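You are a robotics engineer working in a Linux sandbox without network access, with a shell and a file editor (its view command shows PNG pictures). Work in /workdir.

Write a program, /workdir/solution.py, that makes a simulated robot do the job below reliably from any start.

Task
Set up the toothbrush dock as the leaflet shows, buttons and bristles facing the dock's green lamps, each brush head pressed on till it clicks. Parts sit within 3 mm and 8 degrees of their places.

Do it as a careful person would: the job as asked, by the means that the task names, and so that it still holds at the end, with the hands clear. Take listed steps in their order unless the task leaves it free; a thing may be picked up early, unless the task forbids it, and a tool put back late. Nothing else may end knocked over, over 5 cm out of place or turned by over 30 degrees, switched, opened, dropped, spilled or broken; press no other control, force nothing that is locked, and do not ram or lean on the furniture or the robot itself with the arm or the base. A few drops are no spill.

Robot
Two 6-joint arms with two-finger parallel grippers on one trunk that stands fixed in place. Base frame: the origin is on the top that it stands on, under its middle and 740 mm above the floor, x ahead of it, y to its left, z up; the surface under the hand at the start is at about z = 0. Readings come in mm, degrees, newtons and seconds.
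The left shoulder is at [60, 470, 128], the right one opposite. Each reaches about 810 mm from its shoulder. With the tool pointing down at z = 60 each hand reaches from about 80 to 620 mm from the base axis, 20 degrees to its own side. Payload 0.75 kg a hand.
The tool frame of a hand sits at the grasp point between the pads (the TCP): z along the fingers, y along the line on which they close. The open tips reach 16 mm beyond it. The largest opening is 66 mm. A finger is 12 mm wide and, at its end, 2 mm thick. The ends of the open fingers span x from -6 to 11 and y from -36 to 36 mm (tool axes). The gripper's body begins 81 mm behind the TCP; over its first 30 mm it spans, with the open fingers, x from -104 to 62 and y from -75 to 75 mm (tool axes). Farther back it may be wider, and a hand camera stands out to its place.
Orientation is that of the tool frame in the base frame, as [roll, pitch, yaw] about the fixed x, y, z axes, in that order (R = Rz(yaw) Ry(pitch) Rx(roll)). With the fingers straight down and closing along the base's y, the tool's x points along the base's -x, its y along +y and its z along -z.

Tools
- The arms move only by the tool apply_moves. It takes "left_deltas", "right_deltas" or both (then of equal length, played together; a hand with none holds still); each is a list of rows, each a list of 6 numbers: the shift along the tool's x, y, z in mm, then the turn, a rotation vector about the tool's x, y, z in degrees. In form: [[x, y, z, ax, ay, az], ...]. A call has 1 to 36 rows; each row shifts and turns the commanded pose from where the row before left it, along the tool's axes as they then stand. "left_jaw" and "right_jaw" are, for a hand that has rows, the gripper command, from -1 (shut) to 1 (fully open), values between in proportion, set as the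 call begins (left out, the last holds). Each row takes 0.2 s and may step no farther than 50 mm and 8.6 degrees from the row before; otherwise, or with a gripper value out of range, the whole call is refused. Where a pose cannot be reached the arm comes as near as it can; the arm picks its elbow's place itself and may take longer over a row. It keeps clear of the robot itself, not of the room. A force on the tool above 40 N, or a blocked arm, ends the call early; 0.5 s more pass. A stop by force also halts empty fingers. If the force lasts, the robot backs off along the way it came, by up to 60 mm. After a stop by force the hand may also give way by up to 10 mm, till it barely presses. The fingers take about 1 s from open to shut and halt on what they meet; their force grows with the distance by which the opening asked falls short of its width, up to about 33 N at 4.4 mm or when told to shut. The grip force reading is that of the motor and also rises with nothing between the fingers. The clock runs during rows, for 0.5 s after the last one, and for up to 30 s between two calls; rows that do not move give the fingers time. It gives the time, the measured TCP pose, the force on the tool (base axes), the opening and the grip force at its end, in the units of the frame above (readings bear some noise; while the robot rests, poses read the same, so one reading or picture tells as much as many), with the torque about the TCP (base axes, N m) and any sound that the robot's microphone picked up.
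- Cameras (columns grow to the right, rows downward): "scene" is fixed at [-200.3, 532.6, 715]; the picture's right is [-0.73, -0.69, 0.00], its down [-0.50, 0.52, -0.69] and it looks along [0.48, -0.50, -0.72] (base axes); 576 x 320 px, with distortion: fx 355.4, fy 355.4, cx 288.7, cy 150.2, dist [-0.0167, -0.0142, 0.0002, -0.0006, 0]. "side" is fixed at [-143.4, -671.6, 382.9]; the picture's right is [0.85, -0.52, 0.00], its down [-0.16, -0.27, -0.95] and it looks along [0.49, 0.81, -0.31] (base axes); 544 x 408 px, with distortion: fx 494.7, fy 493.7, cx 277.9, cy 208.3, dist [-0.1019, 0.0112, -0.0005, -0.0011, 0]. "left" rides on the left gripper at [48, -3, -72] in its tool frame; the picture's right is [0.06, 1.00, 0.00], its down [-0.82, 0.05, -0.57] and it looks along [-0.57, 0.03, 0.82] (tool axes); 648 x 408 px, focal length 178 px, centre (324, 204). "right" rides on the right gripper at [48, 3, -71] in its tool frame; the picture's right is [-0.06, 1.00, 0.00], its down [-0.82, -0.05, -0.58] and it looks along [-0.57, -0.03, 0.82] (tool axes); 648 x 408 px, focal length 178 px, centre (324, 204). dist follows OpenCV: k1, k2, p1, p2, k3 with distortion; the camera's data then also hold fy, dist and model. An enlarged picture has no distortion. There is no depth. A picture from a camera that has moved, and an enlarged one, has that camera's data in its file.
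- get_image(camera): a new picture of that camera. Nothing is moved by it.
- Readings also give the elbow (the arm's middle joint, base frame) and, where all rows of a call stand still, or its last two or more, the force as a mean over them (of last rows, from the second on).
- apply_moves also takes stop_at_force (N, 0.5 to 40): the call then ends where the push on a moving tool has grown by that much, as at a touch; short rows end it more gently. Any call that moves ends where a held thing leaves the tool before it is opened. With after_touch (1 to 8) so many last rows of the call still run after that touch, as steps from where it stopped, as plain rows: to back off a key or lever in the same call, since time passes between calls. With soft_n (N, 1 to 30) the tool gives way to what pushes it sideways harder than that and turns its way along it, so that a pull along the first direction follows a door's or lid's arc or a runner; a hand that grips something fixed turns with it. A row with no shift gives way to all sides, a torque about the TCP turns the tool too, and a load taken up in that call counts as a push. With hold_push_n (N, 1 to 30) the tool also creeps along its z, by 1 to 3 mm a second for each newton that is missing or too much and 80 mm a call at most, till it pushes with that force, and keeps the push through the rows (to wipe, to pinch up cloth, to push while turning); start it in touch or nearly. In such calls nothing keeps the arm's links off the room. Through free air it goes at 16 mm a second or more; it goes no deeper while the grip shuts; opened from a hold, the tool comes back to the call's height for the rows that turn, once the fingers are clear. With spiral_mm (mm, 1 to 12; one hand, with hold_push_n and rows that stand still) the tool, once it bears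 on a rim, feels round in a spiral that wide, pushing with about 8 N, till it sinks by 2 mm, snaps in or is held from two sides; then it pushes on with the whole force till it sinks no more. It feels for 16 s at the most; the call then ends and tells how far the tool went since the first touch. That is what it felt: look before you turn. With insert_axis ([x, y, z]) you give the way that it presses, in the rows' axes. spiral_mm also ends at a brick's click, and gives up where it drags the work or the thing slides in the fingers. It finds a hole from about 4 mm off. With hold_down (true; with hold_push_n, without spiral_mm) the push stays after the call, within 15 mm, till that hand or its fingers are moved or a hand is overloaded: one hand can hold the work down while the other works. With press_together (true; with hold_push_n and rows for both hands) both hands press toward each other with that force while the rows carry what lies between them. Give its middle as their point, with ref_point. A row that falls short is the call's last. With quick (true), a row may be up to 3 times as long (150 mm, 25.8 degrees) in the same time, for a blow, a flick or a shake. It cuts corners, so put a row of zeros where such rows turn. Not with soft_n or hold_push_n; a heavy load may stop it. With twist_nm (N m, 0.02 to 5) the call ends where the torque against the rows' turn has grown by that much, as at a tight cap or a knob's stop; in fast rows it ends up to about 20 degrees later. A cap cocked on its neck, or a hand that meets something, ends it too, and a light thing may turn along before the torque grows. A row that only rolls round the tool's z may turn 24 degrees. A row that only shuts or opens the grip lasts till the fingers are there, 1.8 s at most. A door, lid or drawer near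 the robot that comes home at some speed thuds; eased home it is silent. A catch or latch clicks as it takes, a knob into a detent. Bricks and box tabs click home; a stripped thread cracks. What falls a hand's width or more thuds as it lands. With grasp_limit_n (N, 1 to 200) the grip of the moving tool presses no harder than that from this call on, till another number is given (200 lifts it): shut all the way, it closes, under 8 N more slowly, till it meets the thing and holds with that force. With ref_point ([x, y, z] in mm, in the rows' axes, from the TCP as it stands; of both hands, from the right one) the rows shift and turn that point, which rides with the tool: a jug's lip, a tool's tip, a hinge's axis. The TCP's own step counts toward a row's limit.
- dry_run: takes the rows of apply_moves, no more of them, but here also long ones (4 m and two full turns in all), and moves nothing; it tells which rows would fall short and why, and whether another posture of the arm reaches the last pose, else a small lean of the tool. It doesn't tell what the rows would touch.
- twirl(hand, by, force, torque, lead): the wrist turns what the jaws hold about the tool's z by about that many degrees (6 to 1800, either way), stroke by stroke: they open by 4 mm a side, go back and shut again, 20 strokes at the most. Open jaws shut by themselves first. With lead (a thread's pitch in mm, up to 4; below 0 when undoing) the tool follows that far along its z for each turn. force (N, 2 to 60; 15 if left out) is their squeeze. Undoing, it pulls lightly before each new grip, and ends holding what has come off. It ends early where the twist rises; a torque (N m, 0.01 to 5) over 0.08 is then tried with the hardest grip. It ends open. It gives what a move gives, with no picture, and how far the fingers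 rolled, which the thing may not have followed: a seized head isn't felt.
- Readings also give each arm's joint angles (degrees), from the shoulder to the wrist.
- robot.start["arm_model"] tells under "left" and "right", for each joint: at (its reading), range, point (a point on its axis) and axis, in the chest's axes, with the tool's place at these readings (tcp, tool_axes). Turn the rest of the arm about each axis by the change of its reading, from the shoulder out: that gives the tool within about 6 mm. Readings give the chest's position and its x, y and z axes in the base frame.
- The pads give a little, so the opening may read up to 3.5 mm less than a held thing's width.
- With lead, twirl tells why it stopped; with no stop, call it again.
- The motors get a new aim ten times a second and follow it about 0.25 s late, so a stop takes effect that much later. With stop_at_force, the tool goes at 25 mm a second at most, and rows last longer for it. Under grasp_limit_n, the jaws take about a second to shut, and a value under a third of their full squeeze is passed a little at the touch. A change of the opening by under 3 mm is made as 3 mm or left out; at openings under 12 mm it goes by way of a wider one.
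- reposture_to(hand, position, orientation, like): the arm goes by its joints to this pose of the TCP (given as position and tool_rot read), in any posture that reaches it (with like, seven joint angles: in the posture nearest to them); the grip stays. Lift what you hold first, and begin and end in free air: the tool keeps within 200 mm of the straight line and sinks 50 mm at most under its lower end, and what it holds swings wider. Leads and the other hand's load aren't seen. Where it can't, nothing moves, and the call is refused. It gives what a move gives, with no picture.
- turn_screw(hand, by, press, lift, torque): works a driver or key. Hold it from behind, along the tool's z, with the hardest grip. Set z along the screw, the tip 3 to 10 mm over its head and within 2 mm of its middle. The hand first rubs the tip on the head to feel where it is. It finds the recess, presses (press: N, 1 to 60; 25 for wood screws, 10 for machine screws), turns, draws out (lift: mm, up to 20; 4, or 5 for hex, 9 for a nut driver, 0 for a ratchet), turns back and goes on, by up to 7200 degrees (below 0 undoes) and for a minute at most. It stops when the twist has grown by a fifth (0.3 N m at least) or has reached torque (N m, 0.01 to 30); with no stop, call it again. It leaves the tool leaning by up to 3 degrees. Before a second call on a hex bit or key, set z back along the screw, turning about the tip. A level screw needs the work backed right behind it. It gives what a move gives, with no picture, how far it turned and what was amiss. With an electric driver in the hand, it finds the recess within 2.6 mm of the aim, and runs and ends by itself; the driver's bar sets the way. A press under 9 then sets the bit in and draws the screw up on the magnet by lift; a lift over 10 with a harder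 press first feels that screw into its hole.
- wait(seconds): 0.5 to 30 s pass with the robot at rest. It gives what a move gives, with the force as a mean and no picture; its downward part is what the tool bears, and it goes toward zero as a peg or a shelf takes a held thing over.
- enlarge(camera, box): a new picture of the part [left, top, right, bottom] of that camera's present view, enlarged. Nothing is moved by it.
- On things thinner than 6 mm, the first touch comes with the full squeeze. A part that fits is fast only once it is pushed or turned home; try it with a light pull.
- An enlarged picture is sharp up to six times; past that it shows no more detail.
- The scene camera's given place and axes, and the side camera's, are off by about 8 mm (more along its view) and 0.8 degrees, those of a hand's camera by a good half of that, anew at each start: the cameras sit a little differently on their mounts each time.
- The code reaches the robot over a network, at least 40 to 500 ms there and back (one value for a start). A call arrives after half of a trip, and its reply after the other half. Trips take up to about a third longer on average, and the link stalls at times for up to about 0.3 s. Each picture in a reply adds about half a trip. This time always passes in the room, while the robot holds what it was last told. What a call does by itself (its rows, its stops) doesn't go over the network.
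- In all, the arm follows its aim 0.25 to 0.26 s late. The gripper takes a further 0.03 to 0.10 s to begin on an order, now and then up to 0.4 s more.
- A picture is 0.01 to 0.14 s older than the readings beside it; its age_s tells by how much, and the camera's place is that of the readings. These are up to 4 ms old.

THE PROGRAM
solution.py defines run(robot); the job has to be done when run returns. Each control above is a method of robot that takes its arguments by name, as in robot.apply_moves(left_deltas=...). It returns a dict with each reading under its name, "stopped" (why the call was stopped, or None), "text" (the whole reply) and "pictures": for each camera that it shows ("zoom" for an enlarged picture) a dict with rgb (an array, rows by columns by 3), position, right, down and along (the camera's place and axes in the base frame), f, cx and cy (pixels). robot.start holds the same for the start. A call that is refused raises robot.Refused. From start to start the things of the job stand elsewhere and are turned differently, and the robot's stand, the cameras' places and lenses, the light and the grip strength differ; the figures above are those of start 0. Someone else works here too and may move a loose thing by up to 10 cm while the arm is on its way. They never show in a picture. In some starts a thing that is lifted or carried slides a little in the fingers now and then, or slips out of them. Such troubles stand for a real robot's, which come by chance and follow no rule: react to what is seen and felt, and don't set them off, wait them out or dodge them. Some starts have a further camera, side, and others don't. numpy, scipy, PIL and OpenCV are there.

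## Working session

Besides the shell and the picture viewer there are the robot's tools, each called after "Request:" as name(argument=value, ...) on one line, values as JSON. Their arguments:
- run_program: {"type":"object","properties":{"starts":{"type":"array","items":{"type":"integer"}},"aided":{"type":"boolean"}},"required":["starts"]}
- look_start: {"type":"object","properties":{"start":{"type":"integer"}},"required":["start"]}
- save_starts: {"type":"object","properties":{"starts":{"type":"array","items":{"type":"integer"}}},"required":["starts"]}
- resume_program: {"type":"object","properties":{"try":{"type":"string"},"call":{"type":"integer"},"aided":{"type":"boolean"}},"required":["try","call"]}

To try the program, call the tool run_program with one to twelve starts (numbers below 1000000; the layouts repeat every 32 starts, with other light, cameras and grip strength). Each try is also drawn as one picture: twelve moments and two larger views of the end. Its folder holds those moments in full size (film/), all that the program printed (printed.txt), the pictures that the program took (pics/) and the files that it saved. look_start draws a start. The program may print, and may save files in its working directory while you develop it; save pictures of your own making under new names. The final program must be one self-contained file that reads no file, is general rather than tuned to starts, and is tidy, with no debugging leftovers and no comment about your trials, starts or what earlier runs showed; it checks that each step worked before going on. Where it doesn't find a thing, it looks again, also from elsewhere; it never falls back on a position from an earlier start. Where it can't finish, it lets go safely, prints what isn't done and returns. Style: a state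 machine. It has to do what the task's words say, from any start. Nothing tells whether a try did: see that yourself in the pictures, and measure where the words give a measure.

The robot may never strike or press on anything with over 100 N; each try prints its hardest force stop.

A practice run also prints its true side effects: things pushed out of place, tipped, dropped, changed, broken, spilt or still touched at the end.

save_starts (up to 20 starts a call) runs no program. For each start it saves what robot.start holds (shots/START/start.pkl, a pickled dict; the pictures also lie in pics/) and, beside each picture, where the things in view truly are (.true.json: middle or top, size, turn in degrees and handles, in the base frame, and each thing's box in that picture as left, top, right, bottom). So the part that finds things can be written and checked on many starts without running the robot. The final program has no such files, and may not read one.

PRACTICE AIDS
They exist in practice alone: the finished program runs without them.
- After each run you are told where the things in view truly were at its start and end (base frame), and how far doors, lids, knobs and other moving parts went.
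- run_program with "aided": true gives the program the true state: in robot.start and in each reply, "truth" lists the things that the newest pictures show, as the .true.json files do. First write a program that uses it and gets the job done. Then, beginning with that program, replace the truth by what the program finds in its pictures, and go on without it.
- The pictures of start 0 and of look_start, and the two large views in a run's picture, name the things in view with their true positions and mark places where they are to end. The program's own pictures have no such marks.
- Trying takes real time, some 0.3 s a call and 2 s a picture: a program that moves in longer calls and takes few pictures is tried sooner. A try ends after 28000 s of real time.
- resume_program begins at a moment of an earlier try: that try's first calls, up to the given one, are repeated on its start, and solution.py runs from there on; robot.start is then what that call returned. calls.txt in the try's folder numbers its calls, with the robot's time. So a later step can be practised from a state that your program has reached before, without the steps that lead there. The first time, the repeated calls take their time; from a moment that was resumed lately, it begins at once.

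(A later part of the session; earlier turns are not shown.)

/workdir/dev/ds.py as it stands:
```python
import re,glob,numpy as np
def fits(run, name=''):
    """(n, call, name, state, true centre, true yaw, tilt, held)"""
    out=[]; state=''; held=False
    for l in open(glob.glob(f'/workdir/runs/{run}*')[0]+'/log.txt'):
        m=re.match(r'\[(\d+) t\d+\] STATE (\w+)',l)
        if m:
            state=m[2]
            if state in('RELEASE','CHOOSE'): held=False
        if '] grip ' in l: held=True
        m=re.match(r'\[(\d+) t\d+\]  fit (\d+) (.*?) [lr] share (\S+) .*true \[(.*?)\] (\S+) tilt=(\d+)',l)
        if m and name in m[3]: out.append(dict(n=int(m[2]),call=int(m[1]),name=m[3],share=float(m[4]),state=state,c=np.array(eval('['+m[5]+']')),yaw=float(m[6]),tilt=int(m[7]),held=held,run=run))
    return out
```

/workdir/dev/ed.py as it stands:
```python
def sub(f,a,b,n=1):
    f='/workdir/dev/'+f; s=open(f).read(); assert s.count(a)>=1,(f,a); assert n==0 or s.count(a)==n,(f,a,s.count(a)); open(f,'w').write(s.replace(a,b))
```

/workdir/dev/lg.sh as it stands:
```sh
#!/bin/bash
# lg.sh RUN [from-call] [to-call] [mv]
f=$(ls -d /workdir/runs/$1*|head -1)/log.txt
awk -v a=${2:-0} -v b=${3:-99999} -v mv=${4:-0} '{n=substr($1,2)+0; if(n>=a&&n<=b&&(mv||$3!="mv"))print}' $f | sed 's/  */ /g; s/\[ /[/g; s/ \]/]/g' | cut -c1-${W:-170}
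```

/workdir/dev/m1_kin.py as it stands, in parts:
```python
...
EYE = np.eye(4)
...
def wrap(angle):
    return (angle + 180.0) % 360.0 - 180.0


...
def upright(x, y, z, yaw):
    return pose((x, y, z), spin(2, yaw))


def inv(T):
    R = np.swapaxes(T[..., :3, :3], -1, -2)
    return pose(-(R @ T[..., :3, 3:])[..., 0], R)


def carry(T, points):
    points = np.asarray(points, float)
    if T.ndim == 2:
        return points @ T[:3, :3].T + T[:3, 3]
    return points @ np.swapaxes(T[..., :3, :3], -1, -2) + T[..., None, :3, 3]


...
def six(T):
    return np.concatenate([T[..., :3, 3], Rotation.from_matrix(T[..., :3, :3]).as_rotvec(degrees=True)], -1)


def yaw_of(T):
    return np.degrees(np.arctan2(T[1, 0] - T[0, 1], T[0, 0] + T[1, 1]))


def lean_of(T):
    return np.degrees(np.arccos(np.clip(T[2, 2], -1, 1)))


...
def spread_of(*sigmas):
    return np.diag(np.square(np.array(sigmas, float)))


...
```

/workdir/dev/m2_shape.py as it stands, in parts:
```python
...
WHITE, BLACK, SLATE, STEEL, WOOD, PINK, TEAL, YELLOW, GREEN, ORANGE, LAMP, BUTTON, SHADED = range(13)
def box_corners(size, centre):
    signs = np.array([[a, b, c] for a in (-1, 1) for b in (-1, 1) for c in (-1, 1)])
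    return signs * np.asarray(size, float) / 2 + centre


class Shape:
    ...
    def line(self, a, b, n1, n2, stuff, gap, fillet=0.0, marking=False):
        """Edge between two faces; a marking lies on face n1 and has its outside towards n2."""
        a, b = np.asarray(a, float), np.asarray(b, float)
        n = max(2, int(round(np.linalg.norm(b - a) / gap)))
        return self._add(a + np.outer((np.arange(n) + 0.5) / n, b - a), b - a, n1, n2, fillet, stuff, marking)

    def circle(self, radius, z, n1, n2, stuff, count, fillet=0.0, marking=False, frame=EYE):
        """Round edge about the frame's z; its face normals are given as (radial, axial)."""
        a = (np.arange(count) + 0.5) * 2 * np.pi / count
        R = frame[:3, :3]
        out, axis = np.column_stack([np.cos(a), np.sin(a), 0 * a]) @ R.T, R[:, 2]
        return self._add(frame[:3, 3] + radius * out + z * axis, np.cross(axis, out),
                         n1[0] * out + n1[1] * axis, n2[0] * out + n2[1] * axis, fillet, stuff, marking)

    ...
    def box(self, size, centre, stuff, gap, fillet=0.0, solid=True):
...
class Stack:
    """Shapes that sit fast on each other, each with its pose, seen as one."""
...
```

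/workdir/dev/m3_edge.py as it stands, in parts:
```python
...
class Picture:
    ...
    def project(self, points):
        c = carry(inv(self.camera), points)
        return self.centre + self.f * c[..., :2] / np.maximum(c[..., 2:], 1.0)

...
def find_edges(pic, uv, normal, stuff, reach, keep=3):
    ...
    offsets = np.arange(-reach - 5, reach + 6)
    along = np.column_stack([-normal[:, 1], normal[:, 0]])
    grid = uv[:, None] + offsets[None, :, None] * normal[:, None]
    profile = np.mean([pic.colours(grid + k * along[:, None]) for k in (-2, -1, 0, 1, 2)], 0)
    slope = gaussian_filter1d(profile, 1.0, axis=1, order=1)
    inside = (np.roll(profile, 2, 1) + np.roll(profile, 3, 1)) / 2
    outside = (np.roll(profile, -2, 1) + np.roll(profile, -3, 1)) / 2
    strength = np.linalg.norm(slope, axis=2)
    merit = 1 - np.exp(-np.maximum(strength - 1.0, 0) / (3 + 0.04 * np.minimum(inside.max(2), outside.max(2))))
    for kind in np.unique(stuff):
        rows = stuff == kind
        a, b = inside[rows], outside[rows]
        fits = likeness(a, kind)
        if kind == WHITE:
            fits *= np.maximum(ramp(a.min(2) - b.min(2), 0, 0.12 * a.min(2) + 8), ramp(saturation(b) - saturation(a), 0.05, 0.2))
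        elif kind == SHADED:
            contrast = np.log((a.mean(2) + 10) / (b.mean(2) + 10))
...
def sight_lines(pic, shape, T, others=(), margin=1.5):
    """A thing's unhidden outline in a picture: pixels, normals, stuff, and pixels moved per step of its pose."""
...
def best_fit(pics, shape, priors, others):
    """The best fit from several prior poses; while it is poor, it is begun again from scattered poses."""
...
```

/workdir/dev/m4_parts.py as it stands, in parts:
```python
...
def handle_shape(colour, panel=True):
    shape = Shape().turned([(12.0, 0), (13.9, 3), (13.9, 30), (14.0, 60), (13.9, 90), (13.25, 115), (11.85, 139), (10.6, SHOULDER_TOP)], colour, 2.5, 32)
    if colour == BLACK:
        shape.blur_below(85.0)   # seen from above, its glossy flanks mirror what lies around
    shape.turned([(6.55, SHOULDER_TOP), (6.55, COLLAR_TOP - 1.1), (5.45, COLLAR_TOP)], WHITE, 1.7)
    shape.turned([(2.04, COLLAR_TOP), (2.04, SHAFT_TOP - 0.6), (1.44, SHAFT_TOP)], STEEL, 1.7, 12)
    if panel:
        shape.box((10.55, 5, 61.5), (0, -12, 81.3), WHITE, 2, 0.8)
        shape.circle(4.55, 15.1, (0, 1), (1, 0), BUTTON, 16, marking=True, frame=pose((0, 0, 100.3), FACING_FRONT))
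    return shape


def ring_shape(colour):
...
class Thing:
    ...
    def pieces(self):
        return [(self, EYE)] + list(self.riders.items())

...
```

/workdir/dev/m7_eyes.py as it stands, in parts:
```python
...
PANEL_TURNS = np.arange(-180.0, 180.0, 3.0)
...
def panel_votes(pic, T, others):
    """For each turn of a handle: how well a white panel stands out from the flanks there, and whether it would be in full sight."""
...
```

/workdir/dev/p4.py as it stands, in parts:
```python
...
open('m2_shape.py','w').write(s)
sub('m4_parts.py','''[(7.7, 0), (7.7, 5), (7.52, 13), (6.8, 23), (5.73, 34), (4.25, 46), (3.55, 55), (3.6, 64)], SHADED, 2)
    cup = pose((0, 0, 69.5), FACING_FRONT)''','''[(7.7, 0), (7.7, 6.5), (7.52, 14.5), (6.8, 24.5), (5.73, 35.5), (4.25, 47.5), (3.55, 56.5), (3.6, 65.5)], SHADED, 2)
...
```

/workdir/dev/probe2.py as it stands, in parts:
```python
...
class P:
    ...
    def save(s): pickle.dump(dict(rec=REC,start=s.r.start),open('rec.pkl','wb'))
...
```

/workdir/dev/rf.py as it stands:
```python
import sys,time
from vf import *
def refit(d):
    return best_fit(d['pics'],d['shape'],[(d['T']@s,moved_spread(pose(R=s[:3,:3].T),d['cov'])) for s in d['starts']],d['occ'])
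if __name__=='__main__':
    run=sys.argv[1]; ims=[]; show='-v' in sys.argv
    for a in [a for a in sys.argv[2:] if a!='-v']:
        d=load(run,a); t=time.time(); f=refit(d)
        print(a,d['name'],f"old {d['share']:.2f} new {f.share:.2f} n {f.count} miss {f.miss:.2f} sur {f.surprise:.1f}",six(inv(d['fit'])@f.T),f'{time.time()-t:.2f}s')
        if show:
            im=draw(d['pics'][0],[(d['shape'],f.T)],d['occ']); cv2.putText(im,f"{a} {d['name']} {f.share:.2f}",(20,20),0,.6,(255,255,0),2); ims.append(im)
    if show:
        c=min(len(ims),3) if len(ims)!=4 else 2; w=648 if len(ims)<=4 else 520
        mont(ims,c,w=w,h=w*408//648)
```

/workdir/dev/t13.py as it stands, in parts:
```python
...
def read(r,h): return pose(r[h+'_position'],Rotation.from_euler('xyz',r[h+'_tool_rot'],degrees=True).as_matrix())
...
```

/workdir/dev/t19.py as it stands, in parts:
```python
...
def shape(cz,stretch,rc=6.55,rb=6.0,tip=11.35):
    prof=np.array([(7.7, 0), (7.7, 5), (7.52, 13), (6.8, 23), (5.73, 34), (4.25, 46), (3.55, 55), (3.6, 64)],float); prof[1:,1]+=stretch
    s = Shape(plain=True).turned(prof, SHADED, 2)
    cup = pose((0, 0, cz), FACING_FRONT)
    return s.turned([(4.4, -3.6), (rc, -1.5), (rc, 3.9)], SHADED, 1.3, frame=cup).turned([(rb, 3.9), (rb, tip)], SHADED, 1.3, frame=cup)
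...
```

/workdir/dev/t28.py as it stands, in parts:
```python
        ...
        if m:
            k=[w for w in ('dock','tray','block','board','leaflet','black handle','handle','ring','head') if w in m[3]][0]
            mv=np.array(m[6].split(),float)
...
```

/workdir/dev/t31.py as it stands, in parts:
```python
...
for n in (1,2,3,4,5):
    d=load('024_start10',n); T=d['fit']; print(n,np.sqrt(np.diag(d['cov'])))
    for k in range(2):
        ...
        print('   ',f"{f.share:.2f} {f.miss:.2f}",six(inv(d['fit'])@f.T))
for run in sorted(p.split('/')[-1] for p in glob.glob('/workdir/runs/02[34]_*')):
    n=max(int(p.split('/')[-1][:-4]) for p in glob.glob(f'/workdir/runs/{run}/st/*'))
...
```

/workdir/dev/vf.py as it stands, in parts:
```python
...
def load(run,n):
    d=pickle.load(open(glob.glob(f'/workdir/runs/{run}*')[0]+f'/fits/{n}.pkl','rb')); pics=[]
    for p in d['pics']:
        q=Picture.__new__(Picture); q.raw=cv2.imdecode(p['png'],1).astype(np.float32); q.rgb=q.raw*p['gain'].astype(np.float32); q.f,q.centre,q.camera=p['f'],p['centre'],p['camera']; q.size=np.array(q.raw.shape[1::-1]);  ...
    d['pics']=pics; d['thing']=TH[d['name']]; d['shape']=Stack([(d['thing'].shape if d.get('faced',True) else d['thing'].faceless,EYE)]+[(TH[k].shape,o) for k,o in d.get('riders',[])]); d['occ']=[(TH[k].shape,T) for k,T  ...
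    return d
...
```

View /tmp/a.png

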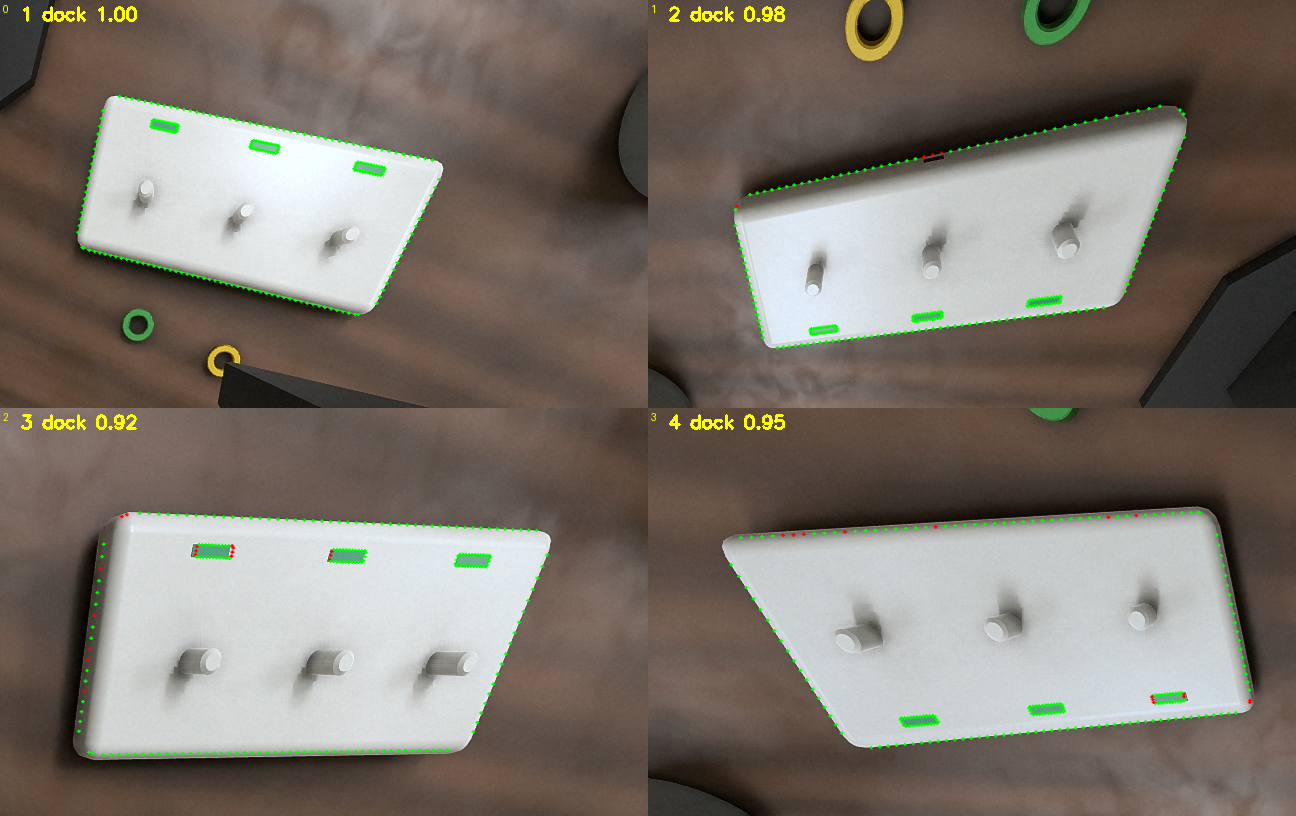

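```bash
cd /workdir/dev; cat > t32.py <<'E'
from rf import *
from ds import fits
import glob,m3_edge,inspect as I
src=I.getsource(m3_edge.find_edges)
def variant(a,b):
    s=src.replace(a,b); assert s!=src; ns=m3_edge.__dict__; exec(s,ns)
runs=sorted(p.split('/')[-1] for p in glob.glob('/workdir/runs/02[34]_*'))
DS=[(r,f['n'],load(r,f['n'])) for r in runs for f in fits(r,'dock') if f['state']=='SURVEY' and f['n']<=9 and f['share']>0.6]
def ev():
    out=[]
    for r,n,d in DS:
        f=best_fit(d['pics'],d['shape'],[(d['fit'],spread_of(3,3,3,1,1,1))],d['occ']); out.append((f.share,f.miss,*six(inv(d['fit'])@f.T)))
    out=np.array(out); print('share',np.percentile(out[:,0],[0,5,25,50]).round(2),'miss',np.percentile(out[:,1],[25,50,75,90,95,100]).round(2),'shift',np.percentile(np.linalg.norm(out[:,2:5],axis=1),[50,90,100]).round(2))
    print('  ',[(r[2:],n,o[:2].round(2).tolist(),o[2:].round(1).tolist()) for (r,n,d),o in zip(DS,out) if r=='024_start10' and n in(3,4)])
    return out
print(len(DS)); ev()
A="merit = 1 - np.exp(-np.maximum(strength - 1.0, 0)"
for k in (3,4):
  for w in (0.7,1.0):
    variant(A,f"merit = 1 - np.exp(-np.maximum(strength - {w}*np.maximum(np.roll(strength,{k},1),0*np.roll(strength,-{k},1)) - 1.0, 0)"); print('in',k,w); ev()
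variant(A,f"merit = 1 - np.exp(-np.maximum(strength - 0.5*(np.roll(strength,3,1)+np.roll(strength,-3,1)) - 1.0, 0)"); print('both'); ev()
E
time python3 t32.py
```

```text
96
share [0.9  0.98 0.99 1.  ] miss [0.13 0.15 0.2  0.23 0.24 0.52] shift [0.05 0.17 0.78]
   [('4_start10', 3, [0.9, 0.52], [0.8, -0.1, 0.2, -0.3, 0.5, -0.0]), ('4_start10', 4, [0.96, 0.45], [-0.0, -0.1, -0.3, -0.1, 0.3, -0.0])]
in 3 0.7
share [0.95 0.98 0.99 1.  ] miss [0.13 0.15 0.2  0.23 0.24 0.33] shift [0.05 0.17 9.19]
   [('4_start10', 3, [1.0, 0.29], [6.0, 1.0, 6.9, 0.3, -0.7, 0.1]), ('4_start10', 4, [0.99, 0.22], [3.2, 1.4, 6.3, -0.2, -1.1, 0.2])]
in 3 1.0
share [0.9  0.98 0.99 1.  ] miss [0.13 0.15 0.2  0.23 0.24 0.33] shift [0.05 0.17 9.19]
   [('4_start10', 3, [1.0, 0.29], [6.0, 1.0, 6.9, 0.3, -0.7, 0.1]), ('4_start10', 4, [0.99, 0.22], [3.2, 1.4, 6.3, -0.2, -1.1, 0.2])]
in 4 0.7
share [0.95 0.98 0.99 1.  ] miss [0.13 0.15 0.2  0.23 0.24 0.64] shift [0.05 0.17 7.16]
   [('4_start10', 3, [0.96, 0.64], [1.7, -0.1, 0.8, -0.8, 0.7, -0.1]), ('4_start10', 4, [0.99, 0.22], [3.2, 1.4, 6.3, -0.2, -1.1, 0.2])]
in 4 1.0
share [0.77 0.91 0.99 1.  ] miss [0.13 0.15 0.2  0.23 0.24 0.33] shift [0.05 0.16 9.19]
   [('4_start10', 3, [1.0, 0.29], [6.0, 1.0, 6.9, 0.3, -0.7, 0.1]), ('4_start10', 4, [0.99, 0.22], [3.2, 1.4, 6.3, -0.2, -1.1, 0.2])]
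both
share [0.95 0.98 0.99 1.  ] miss [0.13 0.15 0.2  0.23 0.24 0.33] shift [0.05 0.17 9.19]
   [('4_start10', 3, [1.0, 0.29], [6.0, 1.0, 6.9, 0.3, -0.7, 0.1]), ('4_start10', 4, [0.99, 0.22], [3.2, 1.4, 6.3, -0.2, -1.1, 0.2])]
real	0m9.670s
user	0m9.573s
sys	0m0.284s
```

```bash
cd /workdir/dev; cat > t33.py <<'E'
from rf import *
from ds import fits
import glob,m3_edge,inspect as I,collections,random
src=I.getsource(m3_edge.find_edges)
def variant(a,b):
    s=src.replace(a,b); exec(s,m3_edge.__dict__)
runs=sorted(p.split('/')[-1] for p in glob.glob('/workdir/runs/024_*'))
random.seed(1)
A="merit = 1 - np.exp(-np.maximum(strength - 1.0, 0)"
V=[A,"merit = 1 - np.exp(-np.maximum(strength - 0.7*np.roll(strength,3,1) - 1.0, 0)","merit = 1 - np.exp(-np.maximum(strength - 0.5*(np.roll(strength,3,1)+np.roll(strength,-3,1)) - 1.0, 0)"]
for kind in ('dock','tray','black handle','pink handle','teal handle','ring','head'):
    L=[(r,f) for r in runs for f in fits(r,kind) if f['state']!='SURVEY' and f['share']>0.5]; L=random.sample(L,min(70,len(L)))
    R=np.zeros((len(L),3,5))
    for i,(r,f) in enumerate(L):
        d=load(r,f['n'])
        for j,v in enumerate(V):
            variant(A,v); g=refit(d); R[i,j]=g.share,g.miss,np.linalg.norm(six(inv(d['fit'])@g.T)[:3]),abs(wrap(yaw_of(g.T)-f['yaw'])),abs(lean_of(g.T)-f['tilt'])
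    for j in range(3): print(kind,j,'share',np.percentile(R[:,j,0],[0,10,50]).round(2),'miss',np.percentile(R[:,j,1],[50,90]).round(2),'shift',np.percentile(R[:,j,2],[50,90,100]).round(2),'yaw',np.percentile(R[:,j,3],[50,90,100]).round(1),'lean',np.percentile(R[:,j,4],[50,90,100]).round(1))
E
time python3 t33.py
```

```text
dock 0 share [0.95 0.99 1.  ] miss [0.15 0.31] shift [0. 0. 0.] yaw [0.5 0.9 1. ] lean [0.2 0.4 0.8]
dock 1 share [0.95 0.99 1.  ] miss [0.15 0.31] shift [0.   0.   0.06] yaw [0.5 0.9 1. ] lean [0.2 0.4 0.8]
dock 2 share [0.95 0.99 1.  ] miss [0.15 0.31] shift [0.   0.   0.49] yaw [0.5 0.9 1. ] lean [0.2 0.4 0.8]
tray 0 share [0.73 0.89 0.97] miss [0.38 0.47] shift [0. 0. 0.] yaw [  0.8 179.7 180. ] lean [0.3 0.6 1.9]
tray 1 share [0.72 0.81 0.94] miss [0.36 0.47] shift [0.02 0.07 0.57] yaw [  0.8 179.7 180. ] lean [0.3 0.6 1.8]
tray 2 share [0.71 0.81 0.93] miss [0.36 0.47] shift [0.02 0.06 0.62] yaw [  0.8 179.7 180. ] lean [0.3 0.6 1.8]
black handle 0 share [0.67 0.78 0.87] miss [0.43 0.62] shift [0.   0.   0.57] yaw [  0.4   1.  157.1] lean [0.3 0.8 1. ]
black handle 1 share [0.63 0.76 0.83] miss [0.43 0.63] shift [0.06 0.21 1.53] yaw [  0.3   1.6 157.1] lean [0.3 0.8 1.1]
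black handle 2 share [0.67 0.73 0.83] miss [0.43 0.59] shift [0.07 0.37 2.02] yaw [  0.4   1.6 157.1] lean [0.3 0.8 1.1]
pink handle 0 share [0.72 0.77 0.85] miss [0.41 0.59] shift [0.   0.01 0.05] yaw [  0.6 166.5 166.9] lean [0.3 0.5 1.6]
pink handle 1 share [0.67 0.73 0.83] miss [0.41 0.61] shift [0.03 0.16 2.62] yaw [  0.7 166.5 166.9] lean [0.3 0.5 1.1]
pink handle 2 share [0.67 0.73 0.82] miss [0.41 0.61] shift [0.04 0.16 2.49] yaw [  0.7 166.5 166.9] lean [0.3 0.6 1.3]
teal handle 0 share [0.5  0.68 0.77] miss [0.42 0.65] shift [0.   0.03 0.88] yaw [  0.7   5.8 171.9] lean [0.4 1.  1.4]
teal handle 1 share [0.49 0.62 0.73] miss [0.41 0.63] shift [0.04 0.39 2.74] yaw [  0.8   5.8 171.9] lean [0.4 1.  1.4]
teal handle 2 share [0.47 0.6  0.73] miss [0.41 0.58] shift [0.04 0.16 5.17] yaw [  0.7   5.8 171.9] lean [0.4 1.  1.2]
ring 0 share [0.7  0.83 0.92] miss [0.27 0.39] shift [0.   0.   1.02] yaw [ 65.7 162.5 175. ] lean [ 0.3  0.7 12. ]
ring 1 share [0.72 0.82 0.91] miss [0.28 0.43] shift [0.01 0.19 1.13] yaw [ 65.7 162.5 175. ] lean [0.4 0.9 1.4]
ring 2 share [0.71 0.81 0.91] miss [0.28 0.4 ] shift [0.01 0.09 1.09] yaw [ 65.7 162.5 175. ] lean [0.3 0.7 2. ]
head 0 share [0.65 0.82 0.93] miss [0.41 0.5 ] shift [0.   0.   0.04] yaw [ 0.4  1.2 11.6] lean [ 0.3  0.8 16.6]
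head 1 share [0.59 0.76 0.92] miss [0.41 0.5 ] shift [0.01 0.06 8.24] yaw [ 0.4  1.2 20.8] lean [0.3 0.8 1.7]
head 2 share [0.55 0.76 0.9 ] miss [0.41 0.49] shift [0.01 0.05 8.25] yaw [ 0.4  1.2 11.6] lean [0.3 0.8 1.7]
real	2m34.943s
user	2m34.958s
sys	0m0.108s
```

```bash
cd /workdir/dev; W=250 ./lg.sh 024_start8 498 564 1 | grep "teal\|judge\|head 3\|STATE TURN" | cut -c1-190 | sed 's/foot_top.*//' | head -50
```

```text
[498 t747] judge pink handle [-0.2 -0.81 0.36 -0.31 -0.08 -0.07] True -0.37
[500 t750] fit 215 teal handle l share 0.64 n 172 miss 0.68 sur 0.8 f 1071 moved [-0.47 -0.27 0.66 -0.05 -0.1 -0.36] true [183.0, 158.0, 116.0] -155 tilt=0 
[500 t750] fit 216 teal handle l share 0.65 n 173 miss 0.66 sur 1.3 f 1071 moved [0.03 -0.07 1.05 0.03 -0.28 -0.2] true [183.0, 158.0, 116.0] -155 tilt=0 
[500 t750] panel teal handle True 0.66 3.0 0.66 False
[501 t750] fit 217 brush head 3 l share 1.00 n 79 miss 0.24 sur 1.0 f 1071 moved [-0.07 -0.24 0.77 -0.2 -0.15 0.53] true [182.0, 160.0, 215.0] -160 tilt=0 
[501 t750] judge brush head 3 [-0.06 -0.25 0.11 -0.15 -0.05 1.85] True 0.0
[502 t750] judge teal handle [-0.47 -0.97 0.35 -0.01 -0.02 -8.03] False -7.11
[502 t750] PLAN teal handle left cost 17.7 lean 28 q [-73. 15. 90. 7. 102. -165.] spot None
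[502 t750] STATE PICK teal handle real 493 cpu 45
[505 t762] fit 219 teal handle l share 0.92 n 192 miss 0.52 sur 0.7 f 410 moved [-0.06 -0.05 0.44 0.3 -0.09 -0.] true [183.0, 158.0, 116.0] -155 tilt=0 
[505 t762] panel teal handle True 0.0 105.0 0.0 False
[508 t765] fit 220 teal handle l share 0.94 n 190 miss 0.49 sur 1.1 f 241 moved [0.56 -0.24 0.34 0.51 -0.25 0.01] true [183.0, 158.0, 116.0] -155 tilt=0 
[508 t765] panel teal handle True 0.0 -180.0 0.0 False
[510 t767] fit 221 teal handle l share 0.96 n 193 miss 0.43 sur 1.1 f 243 moved [0.19 0.05 0.49 0.5 -0.24 0.] true [183.0, 158.0, 116.0] -155 tilt=0 
[510 t767] panel teal handle True 0.0 -180.0 0.0 False
[512 t769] STATE TURN teal handle real 504 cpu 45
[513 t771] STATE RELEASE teal handle real 506 cpu 45
[516 t776] STATE CHECK teal handle real 510 cpu 45
[517 t776] fit 223 teal handle l share 0.92 n 192 miss 0.45 sur 0.8 f 402 moved [-0.22 0.12 -1.19 0.39 -0.19 -0.] true [182.0, 158.0, 116.0] -147 tilt=0 
[517 t776] panel teal handle True 0.01 105.0 0.0 False
[518 t776] judge teal handle [0.46 0.16 0.75 0.32 -0.26 -0.8] True 0.13
[518 t776] STATE CHOOSE teal handle real 511 cpu 45
[521 t783] judge drip tray [-0.63 0.55 0.38 0.3 -0.08 179.99] True 0.0
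[524 t786] judge brush head 1 [-0.13 -0.31 0.12 -0.24 0.12 0.45] True 0.0
[525 t786] judge black handle [0.01 -0. 0.59 0.17 -0.24 0.74] True 0.97
[528 t791] judge brush head 2 [-0.13 -0.3 0.29 0.1 -0.41 -3.58] True 0.0
[529 t791] judge pink handle [-0.35 -0.78 0.59 -0.19 0.07 3.45] True 1.66
[531 t795] fit 233 teal handle l share 0.84 n 247 miss 0.42 sur 3.1 f 1071 moved [-0.03 -1.24 0.18 0.04 -0.14 7.52] true [182.0, 158.0, 116.0] -147 tilt=0 
[531 t795] panel teal handle True 0.97 0.0 0.97 True
[532 t795] fit 234 brush head 3 l share 0.99 n 92 miss 0.26 sur 2.3 f 1071 moved [0.1 0.07 0.43 -0.12 -0.19 -6.52] true [181.0, 160.0, 215.0] -153 tilt=0 
[532 t795] judge brush head 3 [0.1 0.08 0.25 -0.16 -0.04 -4.67] True 0.0
[533 t795] judge teal handle [0.14 -1.18 0.1 -0.06 -0.11 6.54] False 4.21
[533 t795] PLAN teal handle left cost 17.3 lean 35 q [-74. -23. 135. 15. 35. -31.] spot None
[533 t795] STATE PICK teal handle real 525 cpu 48
[535 t800] fit 236 teal handle l share 0.98 n 283 miss 0.51 sur 1.5 f 416 moved [1.8 0.29 1.22 0.17 -0.15 0.51] true [182.0, 158.0, 116.0] -147 tilt=0 
[535 t800] panel teal handle True 0.96 0.0 0.96 True
[539 t805] fit 237 teal handle l share 0.99 n 282 miss 0.58 sur 1.2 f 237 moved [0.57 -0.55 0.44 -0.53 -0.19 -0.02] true [182.0, 158.0, 116.0] -147 tilt=0 
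[539 t805] panel teal handle True 0.95 0.0 0.95 True
[541 t808] STATE TURN teal handle real 533 cpu 49
[542 t809] STATE RELEASE teal handle real 535 cpu 49
[545 t814] STATE CHECK teal handle real 539 cpu 49
[546 t814] fit 239 teal handle l share 0.98 n 284 miss 0.45 sur 0.4 f 403 moved [-0.4 -0.5 -0. 0.02 0.01 -0.35] true [182.0, 158.0, 116.0] -151 tilt=0 
[546 t814] panel teal handle True 0.96 0.0 0.96 True
[547 t814] judge teal handle [-0.37 -0.52 0.62 0.02 0.01 3.22] True 0.88
[547 t814] STATE CHOOSE teal handle real 540 cpu 49
[550 t819] judge drip tray [-0.88 0.29 0.04 -0.33 -1.13 -179.9] True 0.0
[553 t824] judge brush head 1 [-0.19 -0.53 0.31 -0.26 0.13 0.34] True 0.0
[554 t824] judge black handle [0.15 0.21 0.29 0.21 -0.32 0.26] True 0.43
[557 t826] judge brush head 2 [-0.2 -0.18 0.09 -0.01 -0.11 -1.33] True 0.0
[558 t826] judge pink handle [0.15 -0.4 0.56 -0.34 -0.24 0.37] True -0.29
```

```bash
cd /workdir/dev; cat > t34.py <<'E'
import sys,pickle,glob,re
from ds import fits
from m1_kin import *
run,name=sys.argv[1:3]; last=None
log=open(glob.glob(f'/workdir/runs/{run}*')[0]+'/log.txt').read()
P={int(m[1]):m[2] for m in re.finditer(r'\[(\d+) t\d+\] panel '+name+' (.*)',log)}
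lo,hi=(map(int,sys.argv[3:5]) if len(sys.argv)>3 else (0,9999))
for f in fits(run,name):
    if not lo<=f['call']<=hi: continue
    d=pickle.load(open(glob.glob(f"/workdir/runs/{run}*")[0]+f"/fits/{f['n']}.pkl",'rb'))
    e=carry(inv(d['fit']),d['pics'][0]['camera'][:3,3])
    print(f['call'],f['n'],f['state'],f['share'],'yaw err %.1f -> %.1f'%(wrap(yaw_of(d['T'])-f['yaw']),wrap(yaw_of(d['fit'])-f['yaw'])),'true',f['yaw'],'az %.0f'%np.degrees(np.arctan2(e[0],-e[1])),'dist %.0f'%np.linalg.norm(e[:2]),'sd %.1f'%np.sqrt(d['cov'][5,5]),P.get(f['call'],''))
E
python3 t34.py 024_start8 "teal handle" 0 505
```

```text
67 15 SURVEY 0.81 yaw err -8.6 -> -8.7 true -91.0 az -77 dist 70 sd 4.5 
201 74 FIND_FRONT 0.74 yaw err -8.7 -> -8.6 true -91.0 az 5 dist 148 sd 3.0 False 0.97 9.0 0.97 True
201 75 FIND_FRONT 0.78 yaw err 0.4 -> 0.5 true -91.0 az -4 dist 149 sd 4.0 False 0.97 9.0 0.97 True
203 76 PICK 0.81 yaw err 0.5 -> -1.2 true -91.0 az -37 dist 49 sd 3.0 True 0.75 3.0 0.75 True
206 77 PICK 0.83 yaw err -1.2 -> -1.2 true -91.0 az -39 dist 51 sd 1.5 True 0.74 0.0 0.74 True
209 78 PICK 0.72 yaw err -0.8 -> -0.5 true -91.0 az -39 dist 51 sd 1.3 
209 79 PICK 0.72 yaw err -0.8 -> -0.1 true -91.0 az -40 dist 51 sd 5.0 
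211 80 ALIGN 0.74 yaw err -0.8 -> -0.7 true -154.0 az -39 dist 51 sd 1.3 
211 81 ALIGN 0.74 yaw err -0.8 -> -0.5 true -154.0 az -40 dist 51 sd 5.0 
218 83 ALIGN 0.76 yaw err -0.8 -> -0.6 true -154.0 az -40 dist 51 sd 1.3 
218 84 ALIGN 0.77 yaw err -0.8 -> -0.4 true -154.0 az -40 dist 51 sd 5.0 
223 86 ALIGN 0.77 yaw err -0.8 -> -0.8 true -154.0 az -40 dist 51 sd 1.3 
223 87 ALIGN 0.77 yaw err -0.8 -> -0.8 true -154.0 az -40 dist 51 sd 5.0 
226 89 ALIGN 0.74 yaw err 0.1 -> 0.1 true -155.0 az -40 dist 51 sd 1.3 
226 90 ALIGN 0.76 yaw err 0.1 -> 0.1 true -155.0 az -40 dist 51 sd 5.0 
233 92 CHECK 0.79 yaw err -0.0 -> 0.5 true -155.0 az -40 dist 49 sd 3.0 True 0.74 0.0 0.74 True
308 129 ALIGN 0.81 yaw err 0.5 -> 0.6 true -155.0 az -60 dist 49 sd 0.7 True 0.31 -12.0 0.31 False
312 132 ALIGN 0.56 yaw err 0.6 -> 0.6 true -155.0 az -59 dist 50 sd 0.7 True 0.33 -12.0 0.33 False
312 133 ALIGN 0.57 yaw err 0.6 -> 0.6 true -155.0 az -59 dist 50 sd 1.6 True 0.33 -12.0 0.33 False
319 135 CHECK 0.67 yaw err 0.6 -> 0.7 true -155.0 az -58 dist 50 sd 0.7 True 0.48 -9.0 0.48 False
319 136 CHECK 0.68 yaw err -8.3 -> -7.3 true -155.0 az -50 dist 50 sd 4.0 True 0.48 -9.0 0.48 False
463 196 ALIGN 0.74 yaw err -7.3 -> -7.3 true -155.0 az -57 dist 77 sd 0.7 True 0.44 -3.0 0.44 False
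469 199 ALIGN 0.8 yaw err -7.3 -> -7.3 true -155.0 az -59 dist 78 sd 0.7 True 0.31 -6.0 0.31 False
472 202 ALIGN 0.83 yaw err -7.3 -> -7.3 true -155.0 az -58 dist 78 sd 0.7 True 0.31 -3.0 0.31 False
487 206 CHECK 0.66 yaw err -7.3 -> -7.3 true -155.0 az -59 dist 77 sd 0.7 True 0.27 -3.0 0.27 False
500 215 VERIFY 0.64 yaw err -7.3 -> -7.7 true -155.0 az -42 dist 57 sd 2.5 True 0.66 3.0 0.66 False
500 216 VERIFY 0.65 yaw err -7.3 -> -7.5 true -155.0 az -42 dist 56 sd 5.6 True 0.66 3.0 0.66 False
505 219 PICK 0.92 yaw err -7.7 -> -7.7 true -155.0 az 161 dist 85 sd 3.0 True 0.0 105.0 0.0 False
```

```bash
cd /workdir/dev; cat > t35.py <<'E'
from rf import *
from ds import fits
import glob,random,pickle
from m7_eyes import panel_votes,PANEL_TURNS
runs=sorted(p.split('/')[-1] for p in glob.glob('/workdir/runs/02[34]_*'))
random.seed(0); R=[]
for r in runs:
    last=None; L=[]
    for f in fits(r,'handle'):
        if 'block' in f['name'] or f['call']==last or f['tilt']>2 or f['share']<0.55 or f['state']=='SURVEY': continue
        last=f['call']; L.append(f)
    for f in random.sample(L,min(45,len(L))):
        d=load(r,f['n']); T=d['fit']@upright(0,0,0,wrap(f['yaw']-yaw_of(d['fit'])))
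        e=carry(inv(T),d['pics'][0].camera[:3,3]); az=np.degrees(np.arctan2(e[0],-e[1]))
        if abs(az)>85: continue
        sh=Stack([(d['thing'].shape,EYE)]+[p for p in d['shape'].pieces[1:] if p[0].bore])
        occ=d['occ']+[(k,T@o) for k,o in d['shape'].pieces[1:] if not k.bore]
        v,ins=panel_votes(d['pics'][0],T,occ); turn=PANEL_TURNS[v.argmax()]
        errs=[]
        for t0 in (turn if v.max()>.42 else 0,-8,8):
            g=best_fit(d['pics'],sh,[(T@upright(0,0,0,t0),spread_of(.7,.7,.7,.4,.4,4))],occ); errs.append(yaw_of(inv(T)@g.T)*np.sign(az))
        R.append((abs(az),v.max(),turn*np.sign(az),*errs,np.sqrt(np.linalg.inv(g.info+np.eye(6)*.5)[5,5]),['pink','black','teal'].index(f['name'].split()[0])))
R=np.array(R); np.save('/tmp/r35.npy',R)
for a,b in ((0,20),(20,35),(35,45),(45,55),(55,65),(65,85)):
    m=(R[:,0]>=a)&(R[:,0]<b); ok=m&(R[:,1]>.42)
    print(a,b,m.sum(),ok.sum(),'vote turn',np.percentile(R[ok,2],[0,50,100]) if ok.any() else '','refit',np.percentile(R[ok,3],[0,10,50,90,100]).round(1) if ok.any() else '','from ±8 |err|',np.percentile(np.abs(R[m,4:6]).max(1),[50,75,90,100]).round(1),'sd',np.median(R[m,6]).round(2))
E
time python3 t35.py
```

```text
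0 20 129 109 vote turn [-3.  0.  3.] refit [-2.5 -0.9 -0.4  0.6  1.7] from ±8 |err| [ 1.   1.3  2.5 10.7] sd 0.65
20 35 74 59 vote turn [-6.  0.  3.] refit [-7.2 -1.6  0.2  1.2  1.8] from ±8 |err| [ 1.5  2.5  6.1 20.7] sd 0.85
35 45 88 77 vote turn [-6.  0.  6.] refit [-6.3 -0.9 -0.1  1.3  2.2] from ±8 |err| [2.1 3.5 5.5 9.3] sd 1.02
45 55 36 26 vote turn [3. 6. 9.] refit [0.1 0.5 2.5 5.8 6.1] from ±8 |err| [ 6.8  8.   8.4 16.9] sd 1.15
55 65 25 5 vote turn [3. 9. 9.] refit [2.3 2.4 6.  7.5 8. ] from ±8 |err| [ 7.5  8.  11.3 16.7] sd 1.27
65 85 48 0 vote turn  refit  from ±8 |err| [ 7.3  9.5 12.3 16.3] sd 1.22
real	2m5.954s
user	2m5.866s
sys	0m0.216s
```

```bash
cd /workdir/dev; cat > /tmp/e3.py <<'E'
from ed import sub
sub('m4_parts.py','''        shape.box((10.55, 5, 61.5), (0, -12, 81.3), WHITE, 2, 0.8)
''','''        shape.box((10.55, 5, 61.5), (0, -12, 81.3), WHITE, 2, 0.8)
        for side in (-1, 1):
            for (y0, z0), (y1, z1) in (((-12.95, 53), (-12.85, 90)), ((-12.85, 90), (-12.3, 110))):
                shape.line((side * 5.275, y0, z0), (side * 5.275, y1, z1), (side, 0, 0), (0, 1, 0), WHITE, 2, marking=True)
''')
E
PYTHONPATH=. python3 /tmp/e3.py; time python3 t35.py
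```

```text
0 20 129 109 vote turn [-3.  0.  3.] refit [-3.3 -0.7  0.5  1.4  1.9] from ±8 |err| [0.8 1.3 2.  9.5] sd 0.58
20 35 74 59 vote turn [-6.  0.  3.] refit [-8.2 -0.   0.9  1.6  2.2] from ±8 |err| [ 1.4  1.9  4.7 18.3] sd 0.53
35 45 88 77 vote turn [-6.  0.  6.] refit [-8.  -4.4  0.4  1.6  2. ] from ±8 |err| [1.7 4.9 6.8 9.8] sd 0.63
45 55 36 26 vote turn [3. 6. 9.] refit [-6.4 -4.   1.   1.8  2.6] from ±8 |err| [ 1.9  6.1  9.  16.9] sd 0.62
55 65 25 5 vote turn [3. 9. 9.] refit [-0.1  0.4  1.5  2.8  3.1] from ±8 |err| [5.8 8.  8.  9.6] sd 1.15
65 85 48 0 vote turn  refit  from ±8 |err| [ 6.4  8.9 10.8 14. ] sd 1.1
real	2m1.294s
user	2m1.289s
sys	0m0.132s
```

```bash
cd /workdir/dev; cat > t36.py <<'E'
from rf import *
ims=[]
for run,n,yaw in (('024_start8',216,-155),('024_start8',77,-91),('024_start8',136,-155),('024_start8',89,-155)):
    d=load(run,n); T=d['fit']@upright(0,0,0,wrap(yaw-yaw_of(d['fit']))); p=d['pics'][0]
    uv=p.project(carry(T,box_corners((30,30,75),(0,0,85)))); lo=np.maximum(uv.min(0),0).astype(int); hi=np.minimum(uv.max(0),p.size).astype(int)
    im=np.clip(p.rgb[lo[1]:hi[1],lo[0]:hi[0]]*1.3,0,255).astype(np.uint8); k=640/max(im.shape[:2]); im=cv2.resize(im,None,fx=k,fy=k,interpolation=cv2.INTER_CUBIC)
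    for u in sight_lines(p,d['thing'].shape,T,[])[0]: cv2.circle(im,tuple(((u-lo+.5)*k).astype(int)),1,(255,0,0),-1)
    c=np.zeros((640,480,3),np.uint8); c[:im.shape[0],:min(480,im.shape[1])]=im[:,:480]; ims.append(c)
cv2.imwrite('/tmp/a.png',np.hstack(ims)[...,::-1])
E
python3 t36.py
```

```text
(no output)
```

View /tmp/a.png

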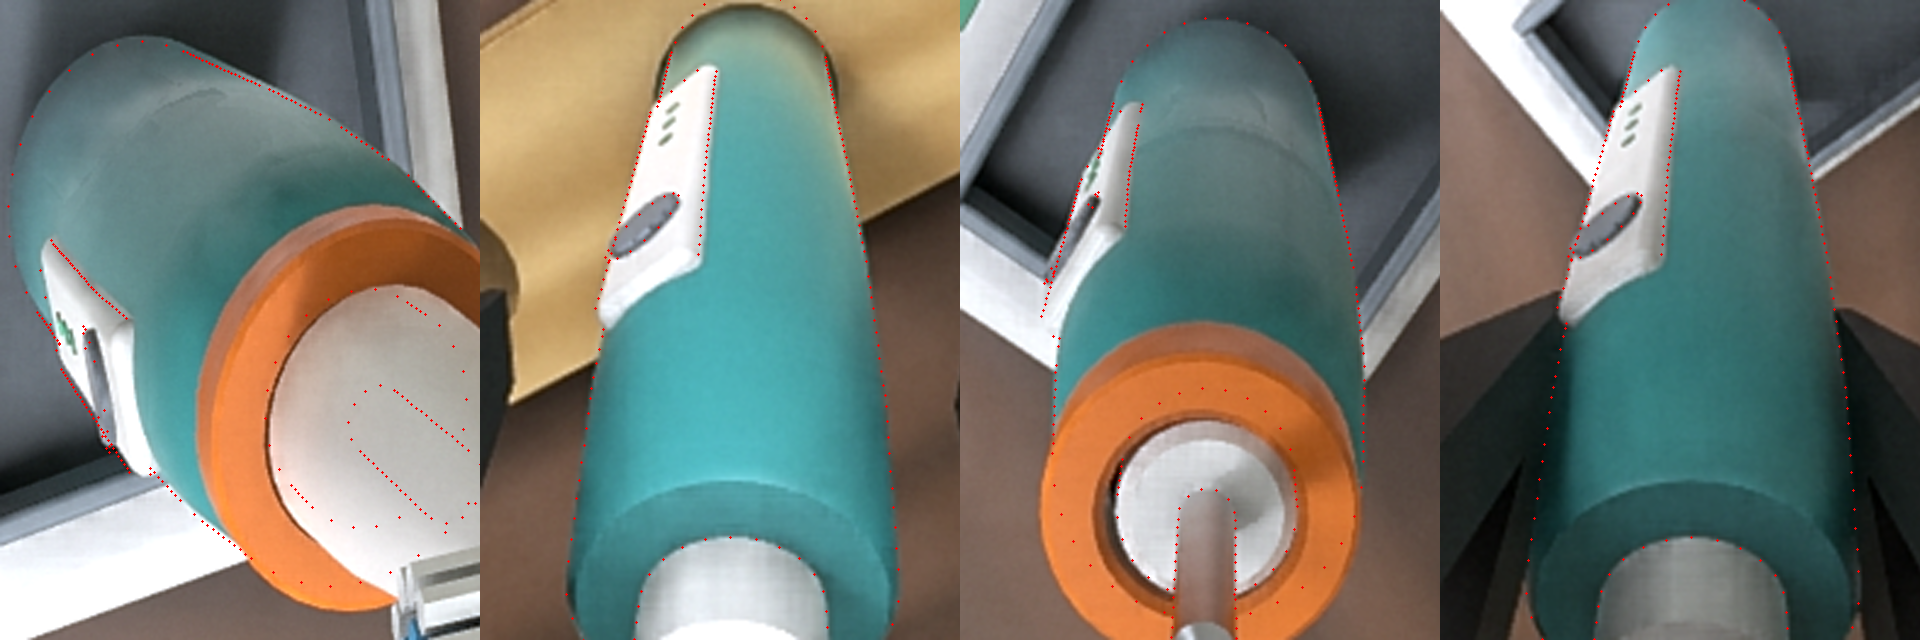

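```bash
cd /workdir/dev; sed -i 's/(side, 0, 0), (0, 1, 0), WHITE, 2, marking=True)/(side, 0, 0), (0, -1, 0), colour, 2, marking=True)/' m4_parts.py; time python3 t35.py
```

```text
0 20 129 109 vote turn [-3.  0.  3.] refit [-1.  -0.7  0.5  1.4  1.9] from ±8 |err| [0.9 1.3 2.  9.5] sd 0.58
20 35 74 59 vote turn [-6.  0.  3.] refit [-7.3  0.1  0.9  1.6  2.2] from ±8 |err| [ 1.3  1.7  2.3 17.9] sd 0.53
35 45 88 77 vote turn [-6.  0.  6.] refit [-6.  -0.2  0.6  1.6  2. ] from ±8 |err| [1.1 1.8 2.3 8.8] sd 0.63
45 55 36 26 vote turn [3. 6. 9.] refit [-4.3  0.1  1.3  1.8  2.6] from ±8 |err| [1.5 2.  4.6 6.7] sd 0.63
55 65 25 5 vote turn [3. 9. 9.] refit [-0.1  0.4  1.5  2.8  3.1] from ±8 |err| [1.5 3.2 6.9 8. ] sd 0.8
65 85 48 0 vote turn  refit  from ±8 |err| [ 1.9  3.   4.  10.3] sd 0.82
real	2m1.431s
user	2m1.238s
sys	0m0.344s
```

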